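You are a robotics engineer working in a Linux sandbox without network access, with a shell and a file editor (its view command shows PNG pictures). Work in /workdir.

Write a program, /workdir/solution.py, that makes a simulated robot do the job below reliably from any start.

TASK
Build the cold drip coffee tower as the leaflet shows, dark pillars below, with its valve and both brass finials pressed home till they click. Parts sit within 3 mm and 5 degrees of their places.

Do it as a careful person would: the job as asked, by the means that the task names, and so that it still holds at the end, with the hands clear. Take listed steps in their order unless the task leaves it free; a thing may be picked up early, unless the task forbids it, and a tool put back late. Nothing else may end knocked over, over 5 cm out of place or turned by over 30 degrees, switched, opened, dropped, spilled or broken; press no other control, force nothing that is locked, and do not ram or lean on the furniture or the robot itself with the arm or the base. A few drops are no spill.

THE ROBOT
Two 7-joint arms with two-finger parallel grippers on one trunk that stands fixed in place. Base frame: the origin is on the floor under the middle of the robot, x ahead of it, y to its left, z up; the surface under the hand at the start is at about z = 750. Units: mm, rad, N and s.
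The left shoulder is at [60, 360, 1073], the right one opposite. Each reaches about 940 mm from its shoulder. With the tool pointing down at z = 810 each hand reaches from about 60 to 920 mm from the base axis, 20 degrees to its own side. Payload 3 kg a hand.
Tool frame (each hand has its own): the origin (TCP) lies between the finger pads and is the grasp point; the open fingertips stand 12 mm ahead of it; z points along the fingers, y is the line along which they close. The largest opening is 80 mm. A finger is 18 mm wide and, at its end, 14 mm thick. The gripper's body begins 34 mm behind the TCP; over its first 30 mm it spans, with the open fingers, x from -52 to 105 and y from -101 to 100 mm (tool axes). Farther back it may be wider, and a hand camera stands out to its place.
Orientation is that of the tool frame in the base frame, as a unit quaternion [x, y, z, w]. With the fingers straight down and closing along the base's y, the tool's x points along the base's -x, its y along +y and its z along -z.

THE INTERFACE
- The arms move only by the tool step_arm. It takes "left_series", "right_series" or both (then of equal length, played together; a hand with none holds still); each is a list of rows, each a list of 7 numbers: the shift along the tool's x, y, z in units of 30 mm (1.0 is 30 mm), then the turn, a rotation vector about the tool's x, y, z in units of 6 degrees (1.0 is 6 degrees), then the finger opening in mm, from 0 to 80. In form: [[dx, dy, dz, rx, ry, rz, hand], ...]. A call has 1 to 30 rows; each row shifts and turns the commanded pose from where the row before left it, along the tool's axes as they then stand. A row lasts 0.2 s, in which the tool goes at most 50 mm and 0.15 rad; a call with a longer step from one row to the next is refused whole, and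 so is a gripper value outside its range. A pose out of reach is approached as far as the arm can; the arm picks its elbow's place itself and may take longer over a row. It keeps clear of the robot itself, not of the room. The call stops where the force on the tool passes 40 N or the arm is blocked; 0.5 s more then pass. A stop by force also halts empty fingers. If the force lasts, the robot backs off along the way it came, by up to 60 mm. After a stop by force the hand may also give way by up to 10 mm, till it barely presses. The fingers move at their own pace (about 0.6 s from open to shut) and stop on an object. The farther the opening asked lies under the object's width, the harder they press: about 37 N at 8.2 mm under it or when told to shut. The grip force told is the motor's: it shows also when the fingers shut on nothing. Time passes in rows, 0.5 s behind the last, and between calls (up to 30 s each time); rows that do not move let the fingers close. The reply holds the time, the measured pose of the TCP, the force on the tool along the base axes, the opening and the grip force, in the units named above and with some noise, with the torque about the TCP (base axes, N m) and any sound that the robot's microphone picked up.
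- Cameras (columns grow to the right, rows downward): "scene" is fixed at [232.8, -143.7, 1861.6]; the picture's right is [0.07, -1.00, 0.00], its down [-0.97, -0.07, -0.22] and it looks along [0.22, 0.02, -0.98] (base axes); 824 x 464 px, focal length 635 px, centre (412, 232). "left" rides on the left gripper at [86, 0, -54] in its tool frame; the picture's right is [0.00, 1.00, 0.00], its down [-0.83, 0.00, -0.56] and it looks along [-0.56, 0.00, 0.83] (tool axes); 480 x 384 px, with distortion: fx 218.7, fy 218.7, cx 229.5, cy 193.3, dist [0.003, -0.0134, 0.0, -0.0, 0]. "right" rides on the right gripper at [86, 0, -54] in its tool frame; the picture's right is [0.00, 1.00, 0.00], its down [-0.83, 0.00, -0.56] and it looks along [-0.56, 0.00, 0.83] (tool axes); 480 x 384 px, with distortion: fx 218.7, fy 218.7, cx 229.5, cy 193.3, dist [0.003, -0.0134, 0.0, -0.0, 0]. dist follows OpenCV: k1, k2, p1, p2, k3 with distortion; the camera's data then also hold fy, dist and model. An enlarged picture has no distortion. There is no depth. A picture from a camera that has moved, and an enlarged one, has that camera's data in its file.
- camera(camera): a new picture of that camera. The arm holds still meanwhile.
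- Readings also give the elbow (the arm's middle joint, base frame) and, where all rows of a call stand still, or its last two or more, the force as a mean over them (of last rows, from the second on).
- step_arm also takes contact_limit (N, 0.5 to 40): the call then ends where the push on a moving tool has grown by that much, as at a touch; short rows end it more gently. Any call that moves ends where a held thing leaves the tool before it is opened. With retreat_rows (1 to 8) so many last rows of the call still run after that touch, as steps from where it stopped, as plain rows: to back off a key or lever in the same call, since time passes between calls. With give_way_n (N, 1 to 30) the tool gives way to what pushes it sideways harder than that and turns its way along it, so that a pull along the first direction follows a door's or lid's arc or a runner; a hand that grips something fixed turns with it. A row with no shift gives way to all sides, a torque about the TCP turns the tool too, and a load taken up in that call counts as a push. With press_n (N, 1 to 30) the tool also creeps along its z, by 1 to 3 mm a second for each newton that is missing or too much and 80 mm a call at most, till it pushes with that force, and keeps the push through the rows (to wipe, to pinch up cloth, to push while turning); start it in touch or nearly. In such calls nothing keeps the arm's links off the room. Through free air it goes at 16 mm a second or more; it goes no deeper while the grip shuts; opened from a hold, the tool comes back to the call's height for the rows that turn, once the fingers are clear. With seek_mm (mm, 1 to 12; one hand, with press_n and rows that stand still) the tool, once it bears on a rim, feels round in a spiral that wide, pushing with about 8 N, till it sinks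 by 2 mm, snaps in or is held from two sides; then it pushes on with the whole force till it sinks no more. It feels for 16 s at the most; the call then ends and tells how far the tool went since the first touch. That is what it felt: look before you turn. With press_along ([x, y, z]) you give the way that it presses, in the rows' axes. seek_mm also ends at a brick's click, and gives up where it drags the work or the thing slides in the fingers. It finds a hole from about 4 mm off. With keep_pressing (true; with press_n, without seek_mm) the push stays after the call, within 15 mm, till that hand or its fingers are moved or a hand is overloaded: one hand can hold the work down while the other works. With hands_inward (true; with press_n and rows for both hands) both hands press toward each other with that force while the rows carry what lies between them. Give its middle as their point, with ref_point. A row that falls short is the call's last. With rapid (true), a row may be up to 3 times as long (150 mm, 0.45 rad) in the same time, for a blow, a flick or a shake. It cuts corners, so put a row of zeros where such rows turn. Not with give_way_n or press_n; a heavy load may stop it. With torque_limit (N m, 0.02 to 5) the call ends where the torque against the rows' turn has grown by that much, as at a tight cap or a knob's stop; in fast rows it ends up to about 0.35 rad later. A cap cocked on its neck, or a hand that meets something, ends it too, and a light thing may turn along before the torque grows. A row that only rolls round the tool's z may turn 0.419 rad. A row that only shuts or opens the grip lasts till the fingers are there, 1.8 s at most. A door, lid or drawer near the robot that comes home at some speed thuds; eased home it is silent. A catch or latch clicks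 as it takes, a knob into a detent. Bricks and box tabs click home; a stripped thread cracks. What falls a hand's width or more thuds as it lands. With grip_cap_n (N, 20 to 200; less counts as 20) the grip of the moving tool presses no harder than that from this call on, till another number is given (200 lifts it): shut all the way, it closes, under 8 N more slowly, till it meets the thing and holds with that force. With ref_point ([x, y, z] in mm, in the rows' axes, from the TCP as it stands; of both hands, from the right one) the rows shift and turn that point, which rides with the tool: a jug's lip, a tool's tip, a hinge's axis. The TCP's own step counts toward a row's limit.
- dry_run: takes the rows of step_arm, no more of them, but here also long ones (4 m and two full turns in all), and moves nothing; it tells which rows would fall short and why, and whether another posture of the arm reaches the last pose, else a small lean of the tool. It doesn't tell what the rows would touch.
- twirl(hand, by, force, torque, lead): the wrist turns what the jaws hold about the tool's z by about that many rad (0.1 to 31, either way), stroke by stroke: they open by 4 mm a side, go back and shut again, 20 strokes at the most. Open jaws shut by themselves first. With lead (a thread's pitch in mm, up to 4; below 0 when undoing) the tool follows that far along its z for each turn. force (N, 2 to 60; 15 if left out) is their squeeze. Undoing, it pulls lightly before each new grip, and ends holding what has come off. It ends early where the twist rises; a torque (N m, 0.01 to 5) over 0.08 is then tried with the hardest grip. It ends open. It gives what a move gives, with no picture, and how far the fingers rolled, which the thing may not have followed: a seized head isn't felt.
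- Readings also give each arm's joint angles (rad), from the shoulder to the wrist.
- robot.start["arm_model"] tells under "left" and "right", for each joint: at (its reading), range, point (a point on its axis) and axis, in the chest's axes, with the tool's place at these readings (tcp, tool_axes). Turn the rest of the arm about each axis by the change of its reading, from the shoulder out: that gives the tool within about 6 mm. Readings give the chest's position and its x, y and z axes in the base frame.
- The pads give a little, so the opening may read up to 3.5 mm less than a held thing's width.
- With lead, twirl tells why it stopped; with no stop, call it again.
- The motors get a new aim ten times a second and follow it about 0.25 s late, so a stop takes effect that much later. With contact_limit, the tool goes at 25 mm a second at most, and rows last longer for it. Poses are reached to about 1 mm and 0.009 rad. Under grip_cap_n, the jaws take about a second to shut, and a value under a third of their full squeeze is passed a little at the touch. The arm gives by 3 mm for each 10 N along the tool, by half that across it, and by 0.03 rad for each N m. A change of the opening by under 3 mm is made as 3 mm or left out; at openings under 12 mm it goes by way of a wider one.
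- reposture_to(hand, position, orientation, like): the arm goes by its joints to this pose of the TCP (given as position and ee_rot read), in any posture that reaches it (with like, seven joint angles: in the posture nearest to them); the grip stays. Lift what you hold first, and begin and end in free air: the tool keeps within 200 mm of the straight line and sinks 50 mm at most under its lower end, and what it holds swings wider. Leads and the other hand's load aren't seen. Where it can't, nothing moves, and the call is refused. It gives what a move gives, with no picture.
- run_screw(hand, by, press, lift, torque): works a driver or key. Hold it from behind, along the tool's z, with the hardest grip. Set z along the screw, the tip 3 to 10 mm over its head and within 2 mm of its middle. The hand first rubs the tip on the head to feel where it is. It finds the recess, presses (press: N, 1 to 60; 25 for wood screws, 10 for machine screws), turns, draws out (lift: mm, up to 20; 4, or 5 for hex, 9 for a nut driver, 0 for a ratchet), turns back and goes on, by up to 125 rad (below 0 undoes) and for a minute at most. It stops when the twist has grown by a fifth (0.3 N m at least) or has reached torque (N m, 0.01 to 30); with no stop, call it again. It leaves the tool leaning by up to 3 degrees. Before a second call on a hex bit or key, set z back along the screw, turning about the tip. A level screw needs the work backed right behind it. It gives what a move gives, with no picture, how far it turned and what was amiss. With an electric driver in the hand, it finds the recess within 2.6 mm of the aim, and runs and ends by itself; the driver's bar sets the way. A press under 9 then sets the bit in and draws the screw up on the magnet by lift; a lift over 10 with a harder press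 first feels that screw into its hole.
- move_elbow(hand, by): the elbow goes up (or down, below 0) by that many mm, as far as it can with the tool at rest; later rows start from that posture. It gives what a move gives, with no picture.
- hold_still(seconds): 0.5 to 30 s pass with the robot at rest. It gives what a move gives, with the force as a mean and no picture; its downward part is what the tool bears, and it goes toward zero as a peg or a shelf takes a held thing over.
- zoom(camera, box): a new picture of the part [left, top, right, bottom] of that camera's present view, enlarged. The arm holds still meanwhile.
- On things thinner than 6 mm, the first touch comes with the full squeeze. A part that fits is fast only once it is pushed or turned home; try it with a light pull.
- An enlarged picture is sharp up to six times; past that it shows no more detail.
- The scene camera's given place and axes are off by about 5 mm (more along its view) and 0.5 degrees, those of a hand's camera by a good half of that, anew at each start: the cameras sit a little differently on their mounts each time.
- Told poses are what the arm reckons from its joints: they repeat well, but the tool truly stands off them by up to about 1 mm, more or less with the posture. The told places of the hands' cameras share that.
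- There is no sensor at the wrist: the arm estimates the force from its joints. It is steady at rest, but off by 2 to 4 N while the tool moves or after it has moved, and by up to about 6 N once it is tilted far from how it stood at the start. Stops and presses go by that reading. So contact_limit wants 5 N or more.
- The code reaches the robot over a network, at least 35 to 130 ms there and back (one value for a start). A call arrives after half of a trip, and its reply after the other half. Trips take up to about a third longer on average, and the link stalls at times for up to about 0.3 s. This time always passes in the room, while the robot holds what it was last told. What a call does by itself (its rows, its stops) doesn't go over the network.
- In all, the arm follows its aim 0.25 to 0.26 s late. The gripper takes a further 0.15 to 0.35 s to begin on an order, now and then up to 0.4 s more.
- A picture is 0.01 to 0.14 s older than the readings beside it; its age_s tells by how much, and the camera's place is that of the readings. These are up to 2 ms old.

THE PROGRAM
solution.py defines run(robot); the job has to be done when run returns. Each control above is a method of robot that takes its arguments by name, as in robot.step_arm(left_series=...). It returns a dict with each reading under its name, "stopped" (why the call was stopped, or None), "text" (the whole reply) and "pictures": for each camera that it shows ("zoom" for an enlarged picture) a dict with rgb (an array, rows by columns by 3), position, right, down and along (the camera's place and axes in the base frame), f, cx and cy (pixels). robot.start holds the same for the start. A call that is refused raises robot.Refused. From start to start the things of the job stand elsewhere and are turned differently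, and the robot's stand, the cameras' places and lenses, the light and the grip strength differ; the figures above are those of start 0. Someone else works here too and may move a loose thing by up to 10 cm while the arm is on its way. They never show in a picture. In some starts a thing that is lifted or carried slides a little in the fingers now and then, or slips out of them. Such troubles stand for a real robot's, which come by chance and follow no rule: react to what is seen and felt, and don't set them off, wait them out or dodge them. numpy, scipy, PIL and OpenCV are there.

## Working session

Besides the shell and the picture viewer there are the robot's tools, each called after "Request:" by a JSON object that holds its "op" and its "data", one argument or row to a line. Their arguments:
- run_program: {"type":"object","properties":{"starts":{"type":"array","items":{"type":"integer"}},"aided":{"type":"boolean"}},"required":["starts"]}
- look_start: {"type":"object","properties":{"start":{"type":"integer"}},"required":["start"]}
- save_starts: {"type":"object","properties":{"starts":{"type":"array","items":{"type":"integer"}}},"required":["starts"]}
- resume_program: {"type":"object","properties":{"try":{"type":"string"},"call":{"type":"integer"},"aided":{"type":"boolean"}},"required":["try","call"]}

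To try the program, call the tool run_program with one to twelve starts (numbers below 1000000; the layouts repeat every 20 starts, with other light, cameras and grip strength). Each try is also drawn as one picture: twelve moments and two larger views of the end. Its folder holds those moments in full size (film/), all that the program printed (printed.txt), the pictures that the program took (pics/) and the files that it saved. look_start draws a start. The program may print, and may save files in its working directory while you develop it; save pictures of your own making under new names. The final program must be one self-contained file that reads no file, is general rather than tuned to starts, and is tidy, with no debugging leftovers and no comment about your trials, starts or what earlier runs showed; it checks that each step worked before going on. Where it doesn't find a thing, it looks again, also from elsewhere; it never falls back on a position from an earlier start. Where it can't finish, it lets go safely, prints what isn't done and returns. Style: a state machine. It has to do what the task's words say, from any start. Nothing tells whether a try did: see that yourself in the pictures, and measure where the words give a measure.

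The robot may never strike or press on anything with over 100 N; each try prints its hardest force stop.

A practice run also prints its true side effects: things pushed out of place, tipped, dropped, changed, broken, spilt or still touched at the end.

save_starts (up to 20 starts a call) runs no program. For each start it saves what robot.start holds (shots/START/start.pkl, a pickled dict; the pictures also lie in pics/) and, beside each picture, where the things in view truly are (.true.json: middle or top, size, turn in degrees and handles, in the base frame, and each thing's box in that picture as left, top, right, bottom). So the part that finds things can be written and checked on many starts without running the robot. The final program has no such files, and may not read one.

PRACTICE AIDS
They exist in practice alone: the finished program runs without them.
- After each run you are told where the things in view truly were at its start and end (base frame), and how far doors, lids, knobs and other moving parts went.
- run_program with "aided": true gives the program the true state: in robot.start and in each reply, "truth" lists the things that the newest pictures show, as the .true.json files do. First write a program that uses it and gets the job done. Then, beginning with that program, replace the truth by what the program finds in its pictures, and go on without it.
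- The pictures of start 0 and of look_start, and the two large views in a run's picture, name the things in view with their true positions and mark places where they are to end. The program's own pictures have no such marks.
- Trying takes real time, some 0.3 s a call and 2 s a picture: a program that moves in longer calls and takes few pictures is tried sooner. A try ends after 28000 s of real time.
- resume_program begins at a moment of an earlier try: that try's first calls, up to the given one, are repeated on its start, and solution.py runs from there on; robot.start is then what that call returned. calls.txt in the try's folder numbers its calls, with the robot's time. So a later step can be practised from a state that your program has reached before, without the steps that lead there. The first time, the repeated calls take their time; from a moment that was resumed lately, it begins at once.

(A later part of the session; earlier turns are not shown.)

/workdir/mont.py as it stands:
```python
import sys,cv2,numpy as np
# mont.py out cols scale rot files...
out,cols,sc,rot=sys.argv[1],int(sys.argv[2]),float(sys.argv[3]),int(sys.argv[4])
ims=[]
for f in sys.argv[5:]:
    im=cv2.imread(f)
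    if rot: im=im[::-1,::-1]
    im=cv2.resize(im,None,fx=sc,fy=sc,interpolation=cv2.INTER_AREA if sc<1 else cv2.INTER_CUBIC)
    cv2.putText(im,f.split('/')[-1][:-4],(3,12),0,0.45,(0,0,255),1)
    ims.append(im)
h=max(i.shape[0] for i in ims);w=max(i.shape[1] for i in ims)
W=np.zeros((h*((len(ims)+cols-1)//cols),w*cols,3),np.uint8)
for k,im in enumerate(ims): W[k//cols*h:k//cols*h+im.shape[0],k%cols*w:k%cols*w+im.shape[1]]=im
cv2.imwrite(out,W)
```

Request:
{"op": "run_program", "data": {
  "starts": [55,52,51,57,48,44,46,49]
}}

```text
start 55: the program ran to its end; ended at 650 s after 442 calls; force stops 0; side effects: none; picture: runs/022_start55/film.png
truly, at the start (base frame, mm): drip tower foot middle [500.0, 55.0, 766.0], turned -90.0 degrees; tower deck middle [445.0, 440.0, 766.0], turned -88.0 degrees; tower deck middle [361.0, 437.0, 766.0], turned -88.0 degrees; long dark pillar middle [453.0, 324.0, 812.0], turned -88.0 degrees; long dark pillar middle [455.0, 260.0, 812.0], turned -88.0 degrees; short pale pillar middle [387.0, 322.0, 802.0], turned -88.0 degrees; short pale pillar middle [389.0, 258.0, 802.0], turned -88.0 degrees; white drip spreader middle [314.0, 259.0, 762.0], turned -88.0 degrees; glass carafe middle [435.0, -125.0, 786.0], turned -90.0 degrees; black drip catcher middle [331.0, -126.0, 762.0], turned -90.0 degrees; glass brew cylinder middle [436.0, -225.0, 782.0], turned -90.0 degrees; steel coffee filter middle [332.0, -226.0, 778.0], turned -90.0 degrees; glass water tank middle [436.0, -329.0, 785.0], turned -90.0 degrees; wooden tank cover middle [332.0, -330.0, 765.0], turned -90.0 degrees; brass finial middle [294.0, 485.0, 767.0], turned -88.0 degrees; brass finial middle [295.0, 423.0, 767.0], turned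 -88.0 degrees
truly, at the end (base frame, mm): drip tower foot middle [500.0, 55.0, 766.0], turned -90.0 degrees; tower deck middle [500.0, 55.0, 863.0], turned -90.0 degrees; tower deck middle [501.0, 55.0, 945.0], turned -90.0 degrees; long dark pillar middle [500.0, -7.0, 824.0], turned -88.0 degrees; long dark pillar middle [500.0, 117.0, 824.0], turned -55.0 degrees; short pale pillar middle [500.0, -7.0, 916.0], turned -90.0 degrees; short pale pillar middle [500.0, 117.0, 916.0], turned -57.0 degrees; white drip spreader middle [500.0, 55.0, 920.0], turned -134.0 degrees; glass carafe middle [500.0, 55.0, 798.0], turned -93.0 degrees; black drip catcher middle [500.0, 56.0, 831.0], turned -117.0 degrees; glass brew cylinder middle [501.0, 55.0, 882.0], turned -92.0 degrees; steel coffee filter middle [500.0, 55.0, 894.0], turned -90.0 degrees; glass water tank middle [501.0, 55.0, 967.0], turned -86.0 degrees; wooden tank cover middle [501.0, 54.0, 1002.0], turned -96.0 degrees; brass finial middle [500.0, -7.0, 963.0], turned -113.0 degrees; brass finial middle [500.0, 117.0, 963.0], turned -112.0 degrees
Step 7: the brew cylinder is not where it was.
The tower is built.

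start 52: the program ran to its end; ended at 583 s after 391 calls; force stops 0; side effects: none; picture: runs/022_start52/film.png
truly, at the start (base frame, mm): drip tower foot middle [711.0, -49.0, 766.0], turned -104.0 degrees; tower deck middle [644.0, 325.0, 766.0], turned -87.0 degrees; tower deck middle [560.0, 320.0, 766.0], turned -87.0 degrees; long dark pillar middle [654.0, 209.0, 812.0], turned -87.0 degrees; long dark pillar middle [658.0, 145.0, 812.0], turned -87.0 degrees; short pale pillar middle [588.0, 205.0, 802.0], turned -87.0 degrees; short pale pillar middle [592.0, 142.0, 802.0], turned -87.0 degrees; white drip spreader middle [518.0, 141.0, 762.0], turned -87.0 degrees; glass carafe middle [635.0, -235.0, 786.0], turned -91.0 degrees; black drip catcher middle [531.0, -233.0, 762.0], turned -91.0 degrees; glass brew cylinder middle [634.0, -335.0, 782.0], turned -91.0 degrees; steel coffee filter middle [530.0, -333.0, 778.0], turned -91.0 degrees; glass water tank middle [632.0, -439.0, 785.0], turned -91.0 degrees; wooden tank cover middle [528.0, -437.0, 765.0], turned -91.0 degrees; brass finial middle [491.0, 366.0, 767.0], turned -87.0 degrees; brass finial middle [495.0, 304.0, 767.0], turned -87.0 degrees
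truly, at the end (base frame, mm): drip tower foot middle [711.0, -49.0, 766.0], turned -104.0 degrees; tower deck middle [711.0, -49.0, 863.0], turned -104.0 degrees; tower deck middle [712.0, -49.0, 945.0], turned -104.0 degrees; long dark pillar middle [697.0, -109.0, 824.0], turned -83.0 degrees; long dark pillar middle [726.0, 11.0, 824.0], turned -56.0 degrees; short pale pillar middle [697.0, -109.0, 916.0], turned -83.0 degrees; short pale pillar middle [726.0, 11.0, 916.0], turned -53.0 degrees; white drip spreader middle [710.0, -51.0, 920.0], turned -134.0 degrees; glass carafe middle [711.0, -49.0, 798.0], turned -94.0 degrees; black drip catcher middle [711.0, -48.0, 831.0], turned -121.0 degrees; glass brew cylinder middle [711.0, -50.0, 882.0], turned -91.0 degrees; steel coffee filter middle [710.0, -50.0, 894.0], turned -51.0 degrees; glass water tank middle [632.0, -439.0, 785.0], turned -91.0 degrees; wooden tank cover middle [528.0, -438.0, 765.0], turned -91.0 degrees; brass finial middle [488.0, 376.0, 767.0], turned -73.0 degrees; brass finial middle [726.0, 11.0, 964.0], turned -65.0 degrees
Step 8: the coffee filter is not where it was.
Step 13: a move was stopped (the arm fell short).
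Step 13: a move was stopped (the arm fell short).
Step 13: a move was stopped (the arm fell short).
Step 13: a move was stopped (the arm fell short).
Step 13: a move was stopped (the arm fell short).
Step 13: a move was stopped (the arm fell short).
Step 13: a move was stopped (the arm fell short).
Step 13: a move was stopped (the arm fell short).
Not done: finial, finial, water tank, valve, tank cover.

start 51: the program ran to its end; ended at 688 s after 446 calls; force stops 0; side effects: none; picture: runs/022_start51/film.png
truly, at the start (base frame, mm): drip tower foot middle [506.0, 96.0, 766.0], turned -89.0 degrees; tower deck middle [463.0, 478.0, 766.0], turned -90.0 degrees; tower deck middle [379.0, 478.0, 766.0], turned -90.0 degrees; long dark pillar middle [467.0, 362.0, 812.0], turned -90.0 degrees; long dark pillar middle [467.0, 298.0, 812.0], turned -90.0 degrees; short pale pillar middle [401.0, 362.0, 802.0], turned -90.0 degrees; short pale pillar middle [401.0, 298.0, 802.0], turned -90.0 degrees; white drip spreader middle [327.0, 302.0, 762.0], turned -90.0 degrees; glass carafe middle [436.0, -85.0, 786.0], turned -90.0 degrees; black drip catcher middle [332.0, -86.0, 762.0], turned -90.0 degrees; glass brew cylinder middle [437.0, -185.0, 782.0], turned -90.0 degrees; steel coffee filter middle [333.0, -186.0, 778.0], turned -90.0 degrees; glass water tank middle [437.0, -289.0, 785.0], turned -90.0 degrees; wooden tank cover middle [333.0, -290.0, 765.0], turned -90.0 degrees; brass finial middle [313.0, 528.0, 767.0], turned -90.0 degrees; brass finial middle [313.0, 466.0, 767.0], turned -90.0 degrees
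truly, at the end (base frame, mm): drip tower foot middle [506.0, 96.0, 766.0], turned -89.0 degrees; tower deck middle [507.0, 95.0, 863.0], turned -90.0 degrees; tower deck middle [507.0, 95.0, 945.0], turned -89.0 degrees; long dark pillar middle [507.0, 34.0, 824.0], turned -87.0 degrees; long dark pillar middle [506.0, 157.0, 824.0], turned -123.0 degrees; short pale pillar middle [508.0, 33.0, 916.0], turned -88.0 degrees; short pale pillar middle [506.0, 157.0, 916.0], turned -56.0 degrees; white drip spreader middle [507.0, 96.0, 920.0], turned -132.0 degrees; glass carafe middle [507.0, 96.0, 798.0], turned -90.0 degrees; black drip catcher middle [507.0, 96.0, 831.0], turned -60.0 degrees; glass brew cylinder middle [507.0, 95.0, 882.0], turned -87.0 degrees; steel coffee filter middle [507.0, 95.0, 894.0], turned -88.0 degrees; glass water tank middle [508.0, 95.0, 967.0], turned -90.0 degrees; wooden tank cover middle [508.0, 95.0, 1002.0], turned -93.0 degrees; brass finial middle [508.0, 33.0, 963.0], turned -90.0 degrees; brass finial middle [506.0, 157.0, 963.0], turned -116.0 degrees
The tower is built.

start 57: the program ran to its end; ended at 749 s after 476 calls; force stops 0; side effects: none; picture: runs/022_start57/film.png
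truly, at the start (base frame, mm): drip tower foot middle [508.0, 49.0, 766.0], turned -108.0 degrees; tower deck middle [463.0, 428.0, 766.0], turned -90.0 degrees; tower deck middle [379.0, 428.0, 766.0], turned -90.0 degrees; long dark pillar middle [467.0, 312.0, 812.0], turned -90.0 degrees; long dark pillar middle [467.0, 248.0, 812.0], turned -90.0 degrees; short pale pillar middle [401.0, 312.0, 802.0], turned -90.0 degrees; short pale pillar middle [401.0, 248.0, 802.0], turned -90.0 degrees; white drip spreader middle [327.0, 252.0, 762.0], turned -90.0 degrees; glass carafe middle [432.0, -142.0, 786.0], turned -91.0 degrees; black drip catcher middle [328.0, -139.0, 762.0], turned -91.0 degrees; glass brew cylinder middle [429.0, -242.0, 782.0], turned -91.0 degrees; steel coffee filter middle [325.0, -239.0, 778.0], turned -91.0 degrees; glass water tank middle [426.0, -346.0, 785.0], turned -91.0 degrees; wooden tank cover middle [322.0, -343.0, 765.0], turned -91.0 degrees; brass finial middle [313.0, 478.0, 767.0], turned -90.0 degrees; brass finial middle [313.0, 416.0, 767.0], turned -90.0 degrees
truly, at the end (base frame, mm): drip tower foot middle [508.0, 49.0, 766.0], turned -108.0 degrees; tower deck middle [508.0, 49.0, 863.0], turned -108.0 degrees; tower deck middle [508.0, 49.0, 945.0], turned -108.0 degrees; long dark pillar middle [489.0, -10.0, 824.0], turned -87.0 degrees; long dark pillar middle [527.0, 108.0, 824.0], turned -57.0 degrees; short pale pillar middle [489.0, -10.0, 916.0], turned -88.0 degrees; short pale pillar middle [527.0, 108.0, 916.0], turned -121.0 degrees; white drip spreader middle [507.0, 49.0, 920.0], turned -133.0 degrees; glass carafe middle [507.0, 49.0, 798.0], turned -95.0 degrees; black drip catcher middle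 [507.0, 49.0, 831.0], turned -125.0 degrees; glass brew cylinder middle [508.0, 49.0, 882.0], turned -89.0 degrees; steel coffee filter middle [508.0, 48.0, 894.0], turned -91.0 degrees; glass water tank middle [509.0, 49.0, 967.0], turned -95.0 degrees; wooden tank cover middle [508.0, 49.0, 1002.0], turned -88.0 degrees; brass finial middle [489.0, -10.0, 963.0], turned -93.0 degrees; brass finial middle [527.0, 108.0, 963.0], turned -138.0 degrees
The tower is built.

start 48: the program ran to its end; ended at 580 s after 412 calls; force stops 0; side effects: dt valve is still touched; picture: runs/022_start48/film.png
truly, at the start (base frame, mm): drip tower foot middle [506.0, -1.0, 766.0], turned -112.0 degrees; tower deck middle [463.0, 378.0, 766.0], turned -90.0 degrees; tower deck middle [379.0, 378.0, 766.0], turned -90.0 degrees; long dark pillar middle [467.0, 262.0, 812.0], turned -90.0 degrees; long dark pillar middle [467.0, 198.0, 812.0], turned -90.0 degrees; short pale pillar middle [401.0, 262.0, 802.0], turned -90.0 degrees; short pale pillar middle [401.0, 198.0, 802.0], turned -90.0 degrees; white drip spreader middle [327.0, 202.0, 762.0], turned -90.0 degrees; glass carafe middle [434.0, -239.0, 786.0], turned -92.0 degrees; black drip catcher middle [330.0, -236.0, 762.0], turned -92.0 degrees; glass brew cylinder middle [431.0, -339.0, 782.0], turned -92.0 degrees; steel coffee filter middle [327.0, -336.0, 778.0], turned -92.0 degrees; glass water tank middle [428.0, -443.0, 785.0], turned -92.0 degrees; wooden tank cover middle [324.0, -440.0, 765.0], turned -92.0 degrees; brass finial middle [313.0, 428.0, 767.0], turned -90.0 degrees; brass finial middle [313.0, 366.0, 767.0], turned -90.0 degrees
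truly, at the end (base frame, mm): drip tower foot middle [506.0, -1.0, 766.0], turned -112.0 degrees; tower deck middle [507.0, -2.0, 863.0], turned -112.0 degrees; tower deck middle [507.0, -2.0, 945.0], turned -112.0 degrees; long dark pillar middle [483.0, -59.0, 824.0], turned -88.0 degrees; long dark pillar middle [529.0, 56.0, 824.0], turned -63.0 degrees; short pale pillar middle [483.0, -60.0, 916.0], turned -93.0 degrees; short pale pillar middle [529.0, 56.0, 916.0], turned -62.0 degrees; white drip spreader middle [508.0, -1.0, 920.0], turned -137.0 degrees; glass carafe middle [506.0, -1.0, 798.0], turned -92.0 degrees; black drip catcher middle [507.0, -1.0, 831.0], turned -16.0 degrees; glass brew cylinder middle [507.0, -2.0, 882.0], turned -92.0 degrees; steel coffee filter middle [508.0, -1.0, 894.0], turned -91.0 degrees; glass water tank middle [507.0, -1.0, 967.0], turned -95.0 degrees; wooden tank cover middle [324.0, -440.0, 765.0], turned -92.0 degrees; brass finial middle [483.0, -60.0, 963.0], turned -87.0 degrees; brass finial middle [529.0, 56.0, 963.0], turned -116.0 degrees
Step 3: the drip catcher is not where it was.
Step 16: a move was stopped (the arm fell short).
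Step 16: a move was stopped (the arm fell short).
Step 16: a move was stopped (the arm fell short).
Step 16: a move was stopped (the arm fell short).
Step 16: a move was stopped (the arm fell short).
Step 16: a move was stopped (the arm fell short).
Step 16: a move was stopped (the arm fell short).
Step 16: a move was stopped (the arm fell short).
Not done: valve, tank cover.

start 44: the program ran to its end; ended at 813 s after 619 calls; force stops 0; side effects: none; picture: runs/022_start44/film.png
truly, at the start (base frame, mm): drip tower foot middle [500.0, -95.0, 766.0], turned -90.0 degrees; tower deck middle [453.0, 280.0, 766.0], turned -91.0 degrees; tower deck middle [369.0, 282.0, 766.0], turned -91.0 degrees; long dark pillar middle [455.0, 164.0, 812.0], turned -91.0 degrees; long dark pillar middle [453.0, 100.0, 812.0], turned -91.0 degrees; short pale pillar middle [389.0, 165.0, 802.0], turned -91.0 degrees; short pale pillar middle [387.0, 101.0, 802.0], turned -91.0 degrees; white drip spreader middle [313.0, 107.0, 762.0], turned -91.0 degrees; glass carafe middle [440.0, -251.0, 786.0], turned -90.0 degrees; black drip catcher middle [336.0, -251.0, 762.0], turned -90.0 degrees; glass brew cylinder middle [440.0, -351.0, 782.0], turned -90.0 degrees; steel coffee filter middle [336.0, -351.0, 778.0], turned -90.0 degrees; glass water tank middle [440.0, -455.0, 785.0], turned -90.0 degrees; wooden tank cover middle [336.0, -455.0, 765.0], turned -90.0 degrees; brass finial middle [304.0, 333.0, 767.0], turned -91.0 degrees; brass finial middle [303.0, 271.0, 767.0], turned -91.0 degrees
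truly, at the end (base frame, mm): drip tower foot middle [500.0, -95.0, 766.0], turned -90.0 degrees; tower deck middle [501.0, -95.0, 863.0], turned -90.0 degrees; tower deck middle [500.0, -95.0, 945.0], turned -90.0 degrees; long dark pillar middle [500.0, -157.0, 824.0], turned -94.0 degrees; long dark pillar middle [500.0, -33.0, 824.0], turned -124.0 degrees; short pale pillar middle [500.0, -157.0, 916.0], turned -94.0 degrees; short pale pillar middle [500.0, -33.0, 916.0], turned -58.0 degrees; white drip spreader middle [502.0, -95.0, 920.0], turned -136.0 degrees; glass carafe middle [500.0, -95.0, 798.0], turned -90.0 degrees; black drip catcher middle [499.0, -96.0, 831.0], turned -121.0 degrees; glass brew cylinder middle [501.0, -95.0, 882.0], turned -90.0 degrees; steel coffee filter middle [502.0, -95.0, 894.0], turned -93.0 degrees; glass water tank middle [501.0, -95.0, 967.0], turned -93.0 degrees; wooden tank cover middle [337.0, -457.0, 765.0], turned -90.0 degrees; brass finial middle [500.0, -157.0, 963.0], turned -89.0 degrees; brass finial middle [501.0, -33.0, 963.0], turned -120.0 degrees
Step 16: a move was stopped (stopped in row 4 (right hand): the held thing left the tool; the commanded pose is now the measured one).
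Step 16: the valve slipped out of the fingers.
Step 16: the valve is not where it was.
Step 16: the valve is not where it was.
Step 16: the valve is not where it was.
Step 16: the valve is not where it was.
Step 16: the valve is not where it was.
Step 16: the valve is not where it was.
Not done: valve, tank cover.

start 46: the program ran to its end; ended at 644 s after 430 calls; force stops 0; side effects: none; picture: runs/022_start46/film.png
truly, at the start (base frame, mm): drip tower foot middle [602.0, -66.0, 766.0], turned -73.0 degrees; tower deck middle [554.0, 335.0, 766.0], turned -90.0 degrees; tower deck middle [470.0, 334.0, 766.0], turned -90.0 degrees; long dark pillar middle [559.0, 219.0, 812.0], turned -90.0 degrees; long dark pillar middle [559.0, 155.0, 812.0], turned -90.0 degrees; short pale pillar middle [493.0, 219.0, 802.0], turned -90.0 degrees; short pale pillar middle [493.0, 155.0, 802.0], turned -90.0 degrees; white drip spreader middle [419.0, 158.0, 762.0], turned -90.0 degrees; glass carafe middle [541.0, -266.0, 786.0], turned -92.0 degrees; black drip catcher middle [437.0, -263.0, 762.0], turned -92.0 degrees; glass brew cylinder middle [538.0, -366.0, 782.0], turned -92.0 degrees; steel coffee filter middle [434.0, -363.0, 778.0], turned -92.0 degrees; glass water tank middle [535.0, -470.0, 785.0], turned -92.0 degrees; wooden tank cover middle [431.0, -467.0, 765.0], turned -92.0 degrees; brass finial middle [404.0, 384.0, 767.0], turned -90.0 degrees; brass finial middle [404.0, 322.0, 767.0], turned -90.0 degrees
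truly, at the end (base frame, mm): drip tower foot middle [602.0, -66.0, 766.0], turned -73.0 degrees; tower deck middle [602.0, -66.0, 863.0], turned -73.0 degrees; tower deck middle [603.0, -66.0, 945.0], turned -73.0 degrees; long dark pillar middle [621.0, -125.0, 824.0], turned -93.0 degrees; long dark pillar middle [584.0, -7.0, 824.0], turned -122.0 degrees; short pale pillar middle [621.0, -125.0, 916.0], turned -91.0 degrees; short pale pillar middle [584.0, -6.0, 916.0], turned -123.0 degrees; white drip spreader middle [602.0, -67.0, 920.0], turned -135.0 degrees; glass carafe middle [602.0, -65.0, 798.0], turned -90.0 degrees; black drip catcher middle [603.0, -66.0, 831.0], turned -119.0 degrees; glass brew cylinder middle [602.0, -66.0, 882.0], turned -88.0 degrees; steel coffee filter middle [602.0, -66.0, 894.0], turned -91.0 degrees; glass water tank middle [604.0, -66.0, 967.0], turned -94.0 degrees; wooden tank cover middle [604.0, -65.0, 1002.0], turned -92.0 degrees; brass finial middle [621.0, -125.0, 963.0], turned -87.0 degrees; brass finial middle [584.0, -6.0, 963.0], turned -60.0 degrees
The tower is built.

start 49: the program ran to its end; ended at 654 s after 432 calls; force stops 0; side effects: none; picture: runs/022_start49/film.png
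truly, at the start (base frame, mm): drip tower foot middle [612.0, -51.0, 766.0], turned -81.0 degrees; tower deck middle [547.0, 313.0, 766.0], turned -87.0 degrees; tower deck middle [463.0, 309.0, 766.0], turned -87.0 degrees; long dark pillar middle [556.0, 197.0, 812.0], turned -87.0 degrees; long dark pillar middle [559.0, 133.0, 812.0], turned -87.0 degrees; short pale pillar middle [490.0, 194.0, 802.0], turned -87.0 degrees; short pale pillar middle [493.0, 130.0, 802.0], turned -87.0 degrees; white drip spreader middle [419.0, 131.0, 762.0], turned -87.0 degrees; glass carafe middle [537.0, -242.0, 786.0], turned -92.0 degrees; black drip catcher middle [433.0, -238.0, 762.0], turned -92.0 degrees; glass brew cylinder middle [534.0, -342.0, 782.0], turned -92.0 degrees; steel coffee filter middle [430.0, -338.0, 778.0], turned -92.0 degrees; glass water tank middle [530.0, -446.0, 785.0], turned -92.0 degrees; wooden tank cover middle [426.0, -442.0, 765.0], turned -92.0 degrees; brass finial middle [395.0, 356.0, 767.0], turned -87.0 degrees; brass finial middle [397.0, 294.0, 767.0], turned -87.0 degrees
truly, at the end (base frame, mm): drip tower foot middle [612.0, -51.0, 766.0], turned -81.0 degrees; tower deck middle [613.0, -52.0, 863.0], turned -81.0 degrees; tower deck middle [613.0, -51.0, 945.0], turned -81.0 degrees; long dark pillar middle [622.0, -112.0, 824.0], turned -87.0 degrees; long dark pillar middle [602.0, 10.0, 824.0], turned -61.0 degrees; short pale pillar middle [623.0, -112.0, 916.0], turned -91.0 degrees; short pale pillar middle [602.0, 10.0, 916.0], turned -57.0 degrees; white drip spreader middle [612.0, -51.0, 920.0], turned -135.0 degrees; glass carafe middle [612.0, -51.0, 798.0], turned -92.0 degrees; black drip catcher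 middle [613.0, -51.0, 831.0], turned -123.0 degrees; glass brew cylinder middle [613.0, -51.0, 882.0], turned -89.0 degrees; steel coffee filter middle [612.0, -51.0, 894.0], turned -94.0 degrees; glass water tank middle [613.0, -51.0, 967.0], turned -95.0 degrees; wooden tank cover middle [613.0, -50.0, 1002.0], turned -92.0 degrees; brass finial middle [623.0, -112.0, 963.0], turned -88.0 degrees; brass finial middle [602.0, 10.0, 963.0], turned -70.0 degrees
The tower is built.
```

```bash
cd /workdir; python sm.py runs/022_*; echo; grep -n "SETBACK" runs/022_start52/log.txt | head -3; tail -40 runs/022_start52/log.txt | cut -c1-330
```

```text
runs/022_start44 snaps 2 | worst: hover 0.38(valve) both 0.78(spreader) low 0.80(spreader) held 0.77(finial) board 0.80(catcher) check 0.75(spreader) guide 0.71(finial)
     [101] catcher right lean 10 yaw 30/-0
     [211] filter right lean 15 yaw -0/0
     filter [221] held 0.84 [-0.24 0.02 1.71] [-0.17 -0.23 -0.05] 40.70
     [350] finial left lean 20 yaw 0/0
     valve [405] TEXT stopped in row 4 (right hand): the held thing left the tool; the commanded pose is now the measured one [[317.2, 166
     valve [407] SETBACK the valve slipped out of the fingers
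     valve [443] SETBACK the valve is not where it was
     valve [478] SETBACK the valve is not where it was
     valve [513] SETBACK the valve is not where it was
     valve [548] SETBACK the valve is not where it was
     valve [583] SETBACK the valve is not where it was
     valve [618] SETBACK the valve is not where it was
runs/022_start46 snaps 3 | worst: hover 0.54(valve) both 0.77(carafe) low 0.82(spreader) held 0.80(spreader) board 0.82(tank) check 0.82(spreader) guide 0.82(spreader)
     catcher [84] touch [-0.03 0.46 0.72]
     deck [155] held 0.98 [-1.62 0.41 0.48] [0.14 0.07 0.96] 53.60
runs/022_start48 snaps 2 | worst: hover 0.83(spreader) both 0.47(catcher) low 0.81(carafe) held 0.81(carafe) board 0.85(cylinder) check 0.79(spreader) guide 0.84(filter)
     [79] catcher right lean 10 yaw 30/0
     catcher [84] SETBACK the drip catcher is not where it was
     deck [169] held 0.89 [1.57 0.67 0.9 ] [-0.02 0.1 -1.31] 53.60
     [204] filter right lean 15 yaw -0/0
     deck [303] held 0.95 [-2.35 -0.46 -0.19] [ 0.32 0.32 -0.95] 53.80
     [316] finial left lean 20 yaw 30/-0
     [340] finial left lean 20 yaw -0/-0
     finial [345] touch [0.7 1.27 0.6 ]
     valve [396] TEXT right hand out of reach, approached as far as the arm can: row 6 (row 6: the arm would meet the other arm; short by 
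     valve [398] TEXT right hand out of reach, approached as far as the arm can: row 1 (row 1: the arm would meet the other arm; short by 
     valve [400] TEXT right hand out of reach, approached as far as the arm can: row 1 (row 1: the arm would meet the other arm; short by 
     valve [402] TEXT right hand out of reach, approached as far as the arm can: row 1 (row 1: the arm would meet the other arm; short by 
     valve [404] TEXT right hand out of reach, approached as far as the arm can: row 1 (row 1: the arm would meet the other arm; short by 
     valve [406] TEXT right hand out of reach, approached as far as the arm can: row 1 (row 1: the arm would meet the other arm; short by 
runs/022_start49 snaps 3 | worst: hover 0.76(filter) both 0.77(cover) low 0.82(spreader) held 0.81(spreader) board 0.82(tank) check 0.78(catcher) guide 0.79(filter)
     catcher [101] check 0.78 [ 0.92 -0.58 0.17] 1.84
     finial [334] touch [-1.58 2.67 -0.42]
runs/022_start51 snaps 3 | worst: hover 0.86(cover) both 0.85(finial) low 0.83(spreader) held 0.80(finial) board 0.83(tank) check 0.82(spreader) guide 0.86(spreader)
     deck [176] held 0.97 [-1.75 -0.01 0.14] [-0.06 0.24 1.2 ] 53.60
     [323] finial left lean 15 yaw 30/-0
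     [347] finial left lean 10 yaw 0/0
     [395] valve left lean 15 yaw 0/0
runs/022_start52 snaps 1 | worst: hover 0.86(filter) both 0.43(filter) low 0.82(spreader) held 0.84(spreader) board 0.83(cylinder) check 0.81(spreader) guide 0.29(finial)
     filter [188] SETBACK the coffee filter is not where it was
     finial [360] held 0.92 [ 0.09 -0.17 -2.72] [-0.4 -1.99 0. ] 19.50
runs/022_start55 snaps 3 | worst: hover 0.14(cylinder) both 0.74(filter) low 0.82(spreader) held 0.77(spreader) board 0.79(tank) check 0.75(spreader) guide 0.83(filter)
     cylinder [171] SETBACK the brew cylinder is not where it was
     [316] finial left lean 25 yaw 30/0
     finial [326] held 0.94 [-1.46 0.13 3.49] [-0.57 0.68 -0.02] 19.60
     [344] finial left lean 15 yaw 30/-0
     [392] valve left lean 20 yaw -0/0
     [417] cover right lean 15 yaw -0/-0
runs/022_start57 snaps 3 | worst: hover 0.78(filter) both 0.71(cylinder) low 0.82(spreader) held 0.80(spreader) board 0.84(cylinder) check 0.78(spreader) guide 0.81(filter)
     spreader [275] rim [1.26 0.34] [0.61 0.89 3.5 ] [1.3 0.6 1.4] 
     deck [336] held 0.98 [ 0.1 -1.51 -0.8 ] [0.37 0.26 0.3 ] 53.50
     [349] finial left lean 20 yaw 45/-0
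     [377] finial left lean 15 yaw -0/-0
     finial [382] touch [-0.86 0.32 -0.24]
     [424] valve left lean 15 yaw 0/0
     [451] cover right lean 20 yaw -0/0

101:[188] SETBACK the coffee filter is not where it was
179:[338] SETBACK a move was stopped (the arm fell short)
188:[354] SETBACK a move was stopped (the arm fell short)
[312] == finial left -15.00 0.00 0.00
[314] hover 0.96 [-2.86 -0.19 -0.65]
[316] both 0.91 [-0.23  0.05  0.77] 0.90 [ 0.01 -0.    1.02] 1.76
[318] low 0.97 [ 0.83 -0.19 -0.04] err [-1.23  0.42 -0.66]
[319] width 19.50 21 [0.1 0.8 1.1]
[322] held 0.90 [-0.36  1.02  0.23] [ 0.39 -0.33  0.  ] 19.50
[323] board 0.98 [-0.51 -0.44 -0.45] 0.01
[324] guide 0.98 [0.77 0.25 0.01] [ 0.38  0.1  -0.04]
[328]  rim [0. 0.] [0.02 0.07 8.62] [ 1.   0.3 -0.4] 
[329]  at 3 [-0.08 -0.13  2.32] [ 0.4 -0.1  0.9] 
[330]  at -3 [ 0.02 -0.03  0.82] [ 0.6 -0.4  1.5] STOP
[332]  pressed 16 [ 0.89 -0.73 -0.17] [-0.9  0.3  7.6] False
[334]  pressed 22 [ 0.91 -0.94 -2.47] [ 0.5  2.1 12.4] False
[335]    TEXT heard: snap [[726.9, 9.9, 966.1]]
[336]  pressed 30 [ 1.43 -0.97 -3.66] [ 0.9  2.1 16.4] True
[338] SETBACK a move was stopped (the arm fell short)
[339] == finial left -0.00 0.00 -0.00
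[341] hover 0.97 [-2.68 -0.97 -0.48]
[343] both 0.95 [-0.14 -0.08  0.42] 0.95 [-0.13 -0.05  0.53] 0.47
[345] low 0.94 [ 0.58 -0.2   0.03] err [ 0.92 -0.33 -0.8 ]
[346] width 19.80 21 [-0.1  0.4 -2.2]
[349] held 0.92 [-0.4  -0.06  0.56] [-0.16 -0.32 -0.  ] 19.80
[350] board 0.94 [0.5  0.23 0.23] -0.06
[351] guide 0.33 [-0.13 -0.12  0.  ] [ 0.25 -0.02 -0.04]
[354] SETBACK a move was stopped (the arm fell short)
[356] SETBACK a move was stopped (the arm fell short)
[360] held 0.92 [ 0.09 -0.17 -2.72] [-0.4  -1.99  0.  ] 19.50
[361] board 0.94 [-0.31 -0.26 -0.27] 0.14
[362] guide 0.30 [0.24 0.15 0.  ] [ 0.62  0.25 -0.04]
[365] SETBACK a move was stopped (the arm fell short)
[367] SETBACK a move was stopped (the arm fell short)
[371] held 0.94 [-0.1  -0.17 -0.94] [-0.13  1.32 -0.  ] 19.10
[372] board 0.95 [-0.15  0.24 -0.08] 0.06
[373] guide 0.30 [ 0.22 -0.12  0.  ] [ 0.6  -0.02 -0.04]
[376] SETBACK a move was stopped (the arm fell short)
[378] SETBACK a move was stopped (the arm fell short)
[382] held 0.95 [0.17 0.   0.13] [-0.05  0.04 -0.  ] 19.10
[383] board 0.94 [0.01 0.08 0.11] 0.01
[384] guide 0.29 [ 0.4  -0.17  0.  ] [ 0.78 -0.08 -0.04]
[386] SETBACK a move was stopped (the arm fell short)
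```

```bash
cd /workdir; tail -32 runs/022_start48/log.txt | cut -c1-330; echo; tail -60 runs/022_start44/log.txt | cut -c1-250
```

```text
[368] hover 0.97 [ 0.68  0.96 -0.24]
[370] both 0.94 [-0.04 -0.33  0.03] 0.94 [-0.03 -0.33  0.03] 0.13
[372] low 0.95 [ 0.44 -0.06 -0.17] err [ 0.9  -1.44 -0.69]
[373] width 61.80 62 [-0.9  0.2  0.6]
[376] held 0.96 [ 0.44  0.   -0.26] [ 0.1  -0.02 -0.  ] 61.80
[377] board 0.85 [ 0.26 -0.01  0.84] -0.79
[381]  rim [0. 0.] [-0.02  0.72  8.34] [-0.3  1.2 -0.9] 
[382]  at 3 [-0.12  0.62  2.44] [0.  0.2 0.1] 
[383]  at -3 [0.69 1.13 0.34] [-1.   0.4  0.6] STOP
[387] check 0.94 [ 0.43  1.42 -0.12] 0.36
[387] == valve right -0.00 0.00 0.00
[389] hover 0.88 [-0.28  2.42  0.24]
[391] both 0.87 [ 0.24 -0.15 -0.58] 0.90 [ 2.42 -0.01 -0.54] 1.56
[393] low 0.89 [-0.1  -0.08  0.38] err [-1.05  1.17 -1.23]
[394] width 15.80 15.70 [-1.  -0.1  0. ]
[396]    TEXT right hand out of reach, approached as far as the arm can: row 6 (row 6: the arm would meet the other arm; short by 8.0 mm and 0.0 rad) [[326.6, 265.8, 1050.3]]
[396] SETBACK a move was stopped (the arm fell short)
[398]    TEXT right hand out of reach, approached as far as the arm can: row 1 (row 1: the arm would meet the other arm; short by 5.0 mm and 0.0 rad) [[326.7, 265.8, 1051.4]]
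[398] SETBACK a move was stopped (the arm fell short)
[400]    TEXT right hand out of reach, approached as far as the arm can: row 1 (row 1: the arm would meet the other arm; short by 6.0 mm and 0.0 rad) [[326.7, 265.8, 1051.3]]
[400] SETBACK a move was stopped (the arm fell short)
[402]    TEXT right hand out of reach, approached as far as the arm can: row 1 (row 1: the arm would meet the other arm; short by 6.0 mm and 0.0 rad) [[326.7, 265.8, 1051.3]]
[402] SETBACK a move was stopped (the arm fell short)
[404]    TEXT right hand out of reach, approached as far as the arm can: row 1 (row 1: the arm would meet the other arm; short by 6.0 mm and 0.0 rad) [[326.7, 265.8, 1051.3]]
[404] SETBACK a move was stopped (the arm fell short)
[406]    TEXT right hand out of reach, approached as far as the arm can: row 1 (row 1: the arm would meet the other arm; short by 6.0 mm and 0.0 rad) [[326.7, 265.8, 1051.3]]
[406] SETBACK a move was stopped (the arm fell short)
[408]    TEXT right hand out of reach, approached as far as the arm can: row 1 (row 1: the arm would meet the other arm; short by 6.0 mm and 0.0 rad) [[326.7, 265.8, 1051.3]]
[408] SETBACK a move was stopped (the arm fell short)
[410]    TEXT right hand out of reach, approached as far as the arm can: row 1 (row 1: the arm would meet the other arm; short by 6.0 mm and 0.0 rad) [[326.7, 265.8, 1051.3]]
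[410] SETBACK a move was stopped (the arm fell short)
[411]    TEXT right hand out of reach, approached as far as the arm can: row 1 (row 1: the arm would meet the other arm; short by 22.0 mm and 0.0 rad) [[326.7, 265.8, 1051.3]]

[345]    TEXT heard: snap [[501.5, -32.1, 970.4]]
[346]  pressed 22 [ 0.61  0.39 -0.91] [ 0.3 -0.5 10. ] True
[350] check 0.92 [-0.21  0.38 -0.21] 0.20
[350] == finial left 0.00 20.00 0.00
[353] hover 0.93 [ 1.02 -7.87 -1.16]
[355] both 0.86 [0.25 0.09 0.43] 0.88 [0.23 0.08 0.91] 1.09
[357] low 0.97 [0.08 0.13 0.27] err [-0.95  0.14  0.03]
[358] width 19.80 21 [-1.  -0.1  2.2]
[361] held 0.77 [ 0.04 -0.19  0.31] [-0.15 -1.89 -0.06] 19.80
[362] board 0.95 [0.85 0.63 0.13] -0.26
[363] guide 0.71 [-0.31 -0.51  0.  ] [-0.24 -0.43  0.1 ]
[367]  rim [0. 0.] [-0.37  0.17  9.02] [-2.8 -1.5  3. ] 
[368]  at 3 [-0.07 -0.18  3.32] [-2.6 -1.1  2.2] 
[369]  at -3 [ 0.53 -0.48  2.32] [-2.4 -1.3  4.4] STOP
[370]    TEXT heard: snap [[501.3, -157.0, 974.7]]
[371]  pressed 16 [ 0.38 -0.18  0.92] [-0.9 -0.3  7. ] True
[375] check 0.93 [ 0.19 -0.32 -0.53] 0.35
[375] == water tank right -0.00 0.00 0.00
[378] hover 0.95 [ 0.9  -2.04 -0.16]
[380] both 0.95 [ 0.02 -0.03 -0.01] 0.95 [ 0.02 -0.04 -0.  ] 0.16
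[382] low 0.92 [ 0.18 -0.01 -0.19] err [-0.71  0.85 -1.89]
[383] width 61.90 62 [-0.5  0.7  1.7]
[386] held 0.94 [ 0.03  0.09 -0.25] [-0.19  0.03 -0.  ] 61.90
[387] board 0.83 [-0.68 -0.16 -0.06] 0.18
[391]  rim [0. 0.] [-0.27 -0.45  8.87] [-1.  -0.3  0.8] 
[392]  at 3 [-0.07 -0.45  3.27] [-0.5 -1.6  0.7] 
[393]  at -3 [ 0.23 -0.35 -0.33] [-0.4 -1.1  4.6] 
[397] check 0.95 [ 0.03 -0.47 -0.59] 0.10
[397] == valve right 0.00 0.00 0.00
[399] hover 0.88 [ 2.17 -1.47 -0.41]
[401] both 0.86 [-0.22 -0.04  0.55] 0.90 [ 1.87 -0.13  0.94] 1.82
[403] low 0.87 [0.66 0.16 0.13] err [-0.25 -0.35 -1.27]
[404] width 16.00 15.70 [ 0.1 -0.8  1.4]
[405]    TEXT stopped in row 4 (right hand): the held thing left the tool; the commanded pose is now the measured one [[317.2, 166.4, 856.9]]
[405] SETBACK a move was stopped (stopped in row 4 (right hand): the held thing left the tool; the commanded pose is now the measured one)
[407] SETBACK the valve slipped out of the fingers
[439]   found valve 0.78 [319.37 162.15 754.  ]
[439] == valve left 0.00 0.00 0.00
[442] hover 0.38 [ 0.58 -1.22  0.05]
[443] SETBACK the valve is not where it was
[474]   found valve 0.79 [319.36 161.92 754.  ]
[474] == valve left 0.00 0.00 0.00
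[477] hover 0.41 [ 0.5  -0.1  -0.07]
[478] SETBACK the valve is not where it was
[509]   found valve 0.78 [319.32 163.01 754.  ]
[509] == valve left 0.00 0.00 0.00
[512] hover 0.39 [ 0.47 -1.88 -0.02]
[513] SETBACK the valve is not where it was
[544]   found valve 0.80 [319.38 161.83 754.  ]
[544] == valve left 0.00 0.00 0.00
[547] hover 0.40 [ 0.73 -0.16  0.04]
[548] SETBACK the valve is not where it was
[579]   found valve 0.80 [319.38 161.9  754.  ]
[579] == valve left 0.00 0.00 0.00
[582] hover 0.39 [ 0.8  -0.89 -0.04]
[583] SETBACK the valve is not where it was
[614]   found valve 0.78 [319.11 162.35 754.  ]
[614] == valve left 0.00 0.00 0.00
[617] hover 0.39 [ 0.89 -0.83 -0.05]
[618] SETBACK the valve is not where it was
```

```bash
cd /workdir; R=runs/022_start44; ls $R | head -80 | tr '\n' ' '; python mont.py v/a.png 3 1 0 $R/o399.jpg $R/o403.jpg $R/o442.jpg $R/o477.jpg $R/o512.jpg $R/o617.jpg; cat runs/022_start52/calls.txt | sed -n 330,358p | cut -c1-260
```

```text
calls.txt film film.png log.txt o082.jpg o086.jpg o090.jpg o091.jpg o101.jpg o103.jpg o107.jpg o111.jpg o112.jpg o113.jpg o123.jpg o126.jpg o130.jpg o134.jpg o135.jpg o145.jpg o147.jpg o151.jpg o155.jpg o156.jpg o166.jpg o168.jpg o172.jpg o176.jpg o177.jpg o178.jpg o179.jpg o189.jpg o192.jpg o196.jpg o200.jpg o201.jpg o211.jpg o213.jpg o217.jpg o221.jpg o222.jpg o223.jpg o233.jpg o236.jpg o240.jpg o244.jpg o245.jpg o246.jpg o256.jpg o258.jpg o262.jpg o266.jpg o267.jpg o268.jpg o278.jpg o280.jpg o284.jpg o288.jpg o289.jpg o290.jpg o300.jpg o302.jpg o306.jpg o310.jpg o311.jpg o312.jpg o313.jpg o323.jpg o326.jpg o330.jpg o334.jpg o335.jpg o336.jpg o350.jpg o353.jpg o357.jpg o361.jpg o362.jpg o363.jpg o375.jpg 330 501.5 s step_arm
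331 504.1 s step_arm
332 505.3 s step_arm
333 507.9 s step_arm
334 509.2 s step_arm
335 511.8 s step_arm
336 513.0 s step_arm
337 515.0 s step_arm
338 516.4 s step_arm
339 518.2 s step_arm
340 522.8 s step_arm
341 522.9 s zoom
342 525.5 s step_arm
343 525.6 s zoom
344 527.8 s step_arm
345 527.9 s zoom
346 529.1 s step_arm
347 530.5 s step_arm
348 534.9 s step_arm
349 535.0 s zoom
350 535.1 s zoom
351 535.5 s zoom
352 536.7 s step_arm
353 537.7 s step_arm
354 538.9 s step_arm
355 539.7 s step_arm
356 541.1 s step_arm
357 541.9 s step_arm
358 543.3 s step_arm
```

View /workdir/v/a.png

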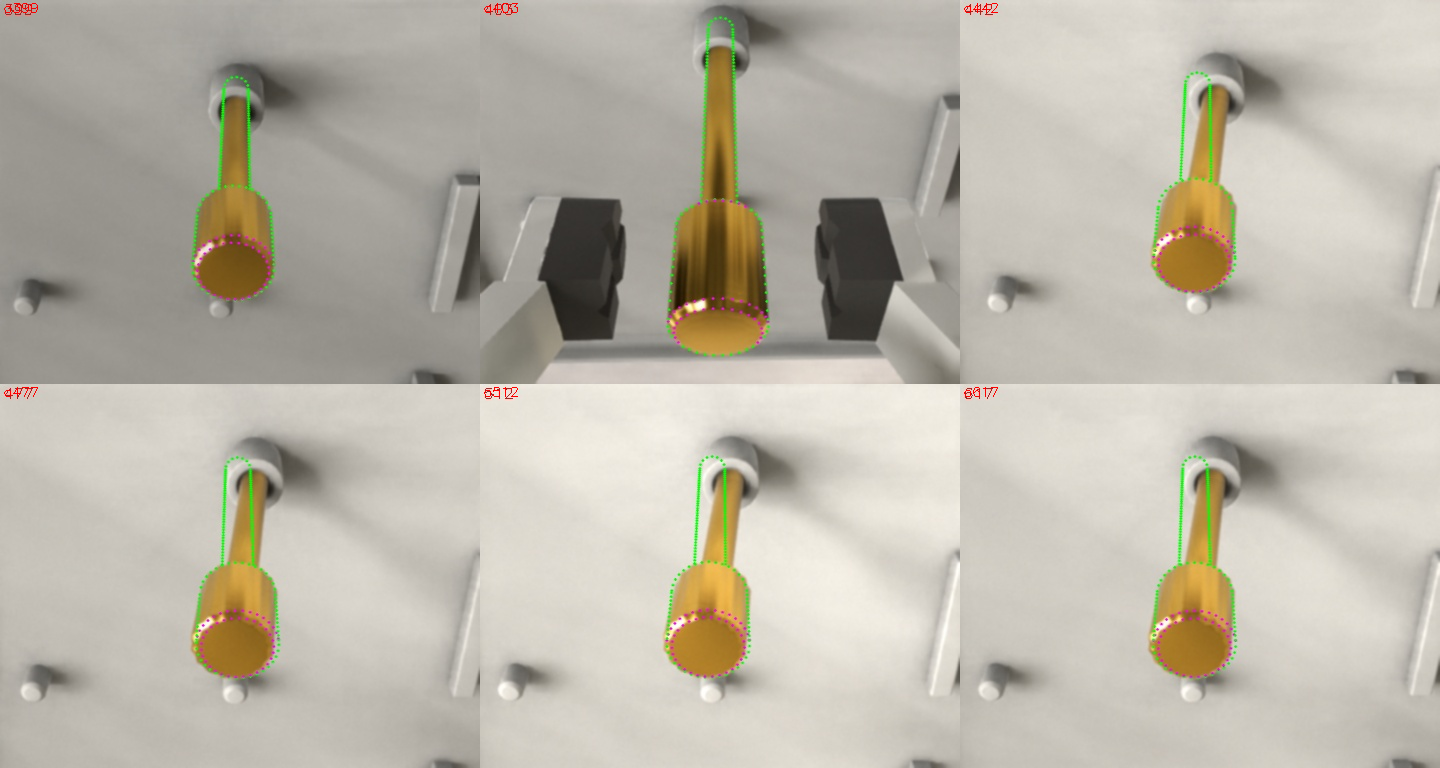

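```bash
cd /workdir; grep -h -B3 -A3 "left the tool" runs/020_start3/log.txt | grep -v SETBACK | cut -c1-220; ls runs/022_start48/film; python mont.py v/a.png 2 1 0 $(ls runs/022_start48/film/* | tail -2)
```

```text
[140] both 0.96 [-0.03 -0.07  0.13] 0.96 [-0.05 -0.07  0.15] 0.17
[142] low 0.85 [ 0.35 -0.03  0.31] err [-0.6  -0.19  0.37]
[143] width 53.60 56.30 [0.  0.  0.2]
[145]    TEXT stopped in row 5 (left hand): the held thing left the tool; the commanded pose is now the measured one
[157]   found deck 0.97 [458.67 294.38 761.  ]
[157] == deck left -3.38 0.00 -0.01
--
[345] low 0.94 [ 1.13  0.15 -0.4 ] err [-1.15  0.71  1.04]
[346] width 20.00 21 [-0.7 -1.2  2.7]
[348]    TEXT heard: thud
[348]    TEXT stopped in row 5 (right hand): the held thing left the tool; the commanded pose is now the measured one
[351]    TEXT right hand out of reach, approached as far as the arm can: row 2 (row 2: the arm would meet the other arm; short by 12.0 mm and 0.0 rad)
[353]    TEXT left hand out of reach, approached as far as the arm can: row 2 (row 2: the arm would meet the other arm; short by 10.0 mm and 0.0 rad)
00_0s.png
01_24s.png
02_55s.png
03_81s.png
04_151s.png
05_186s.png
06_233s.png
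07_274s.png
08_344s.png
09_404s.png
10_503s.png
11_580s.png
```

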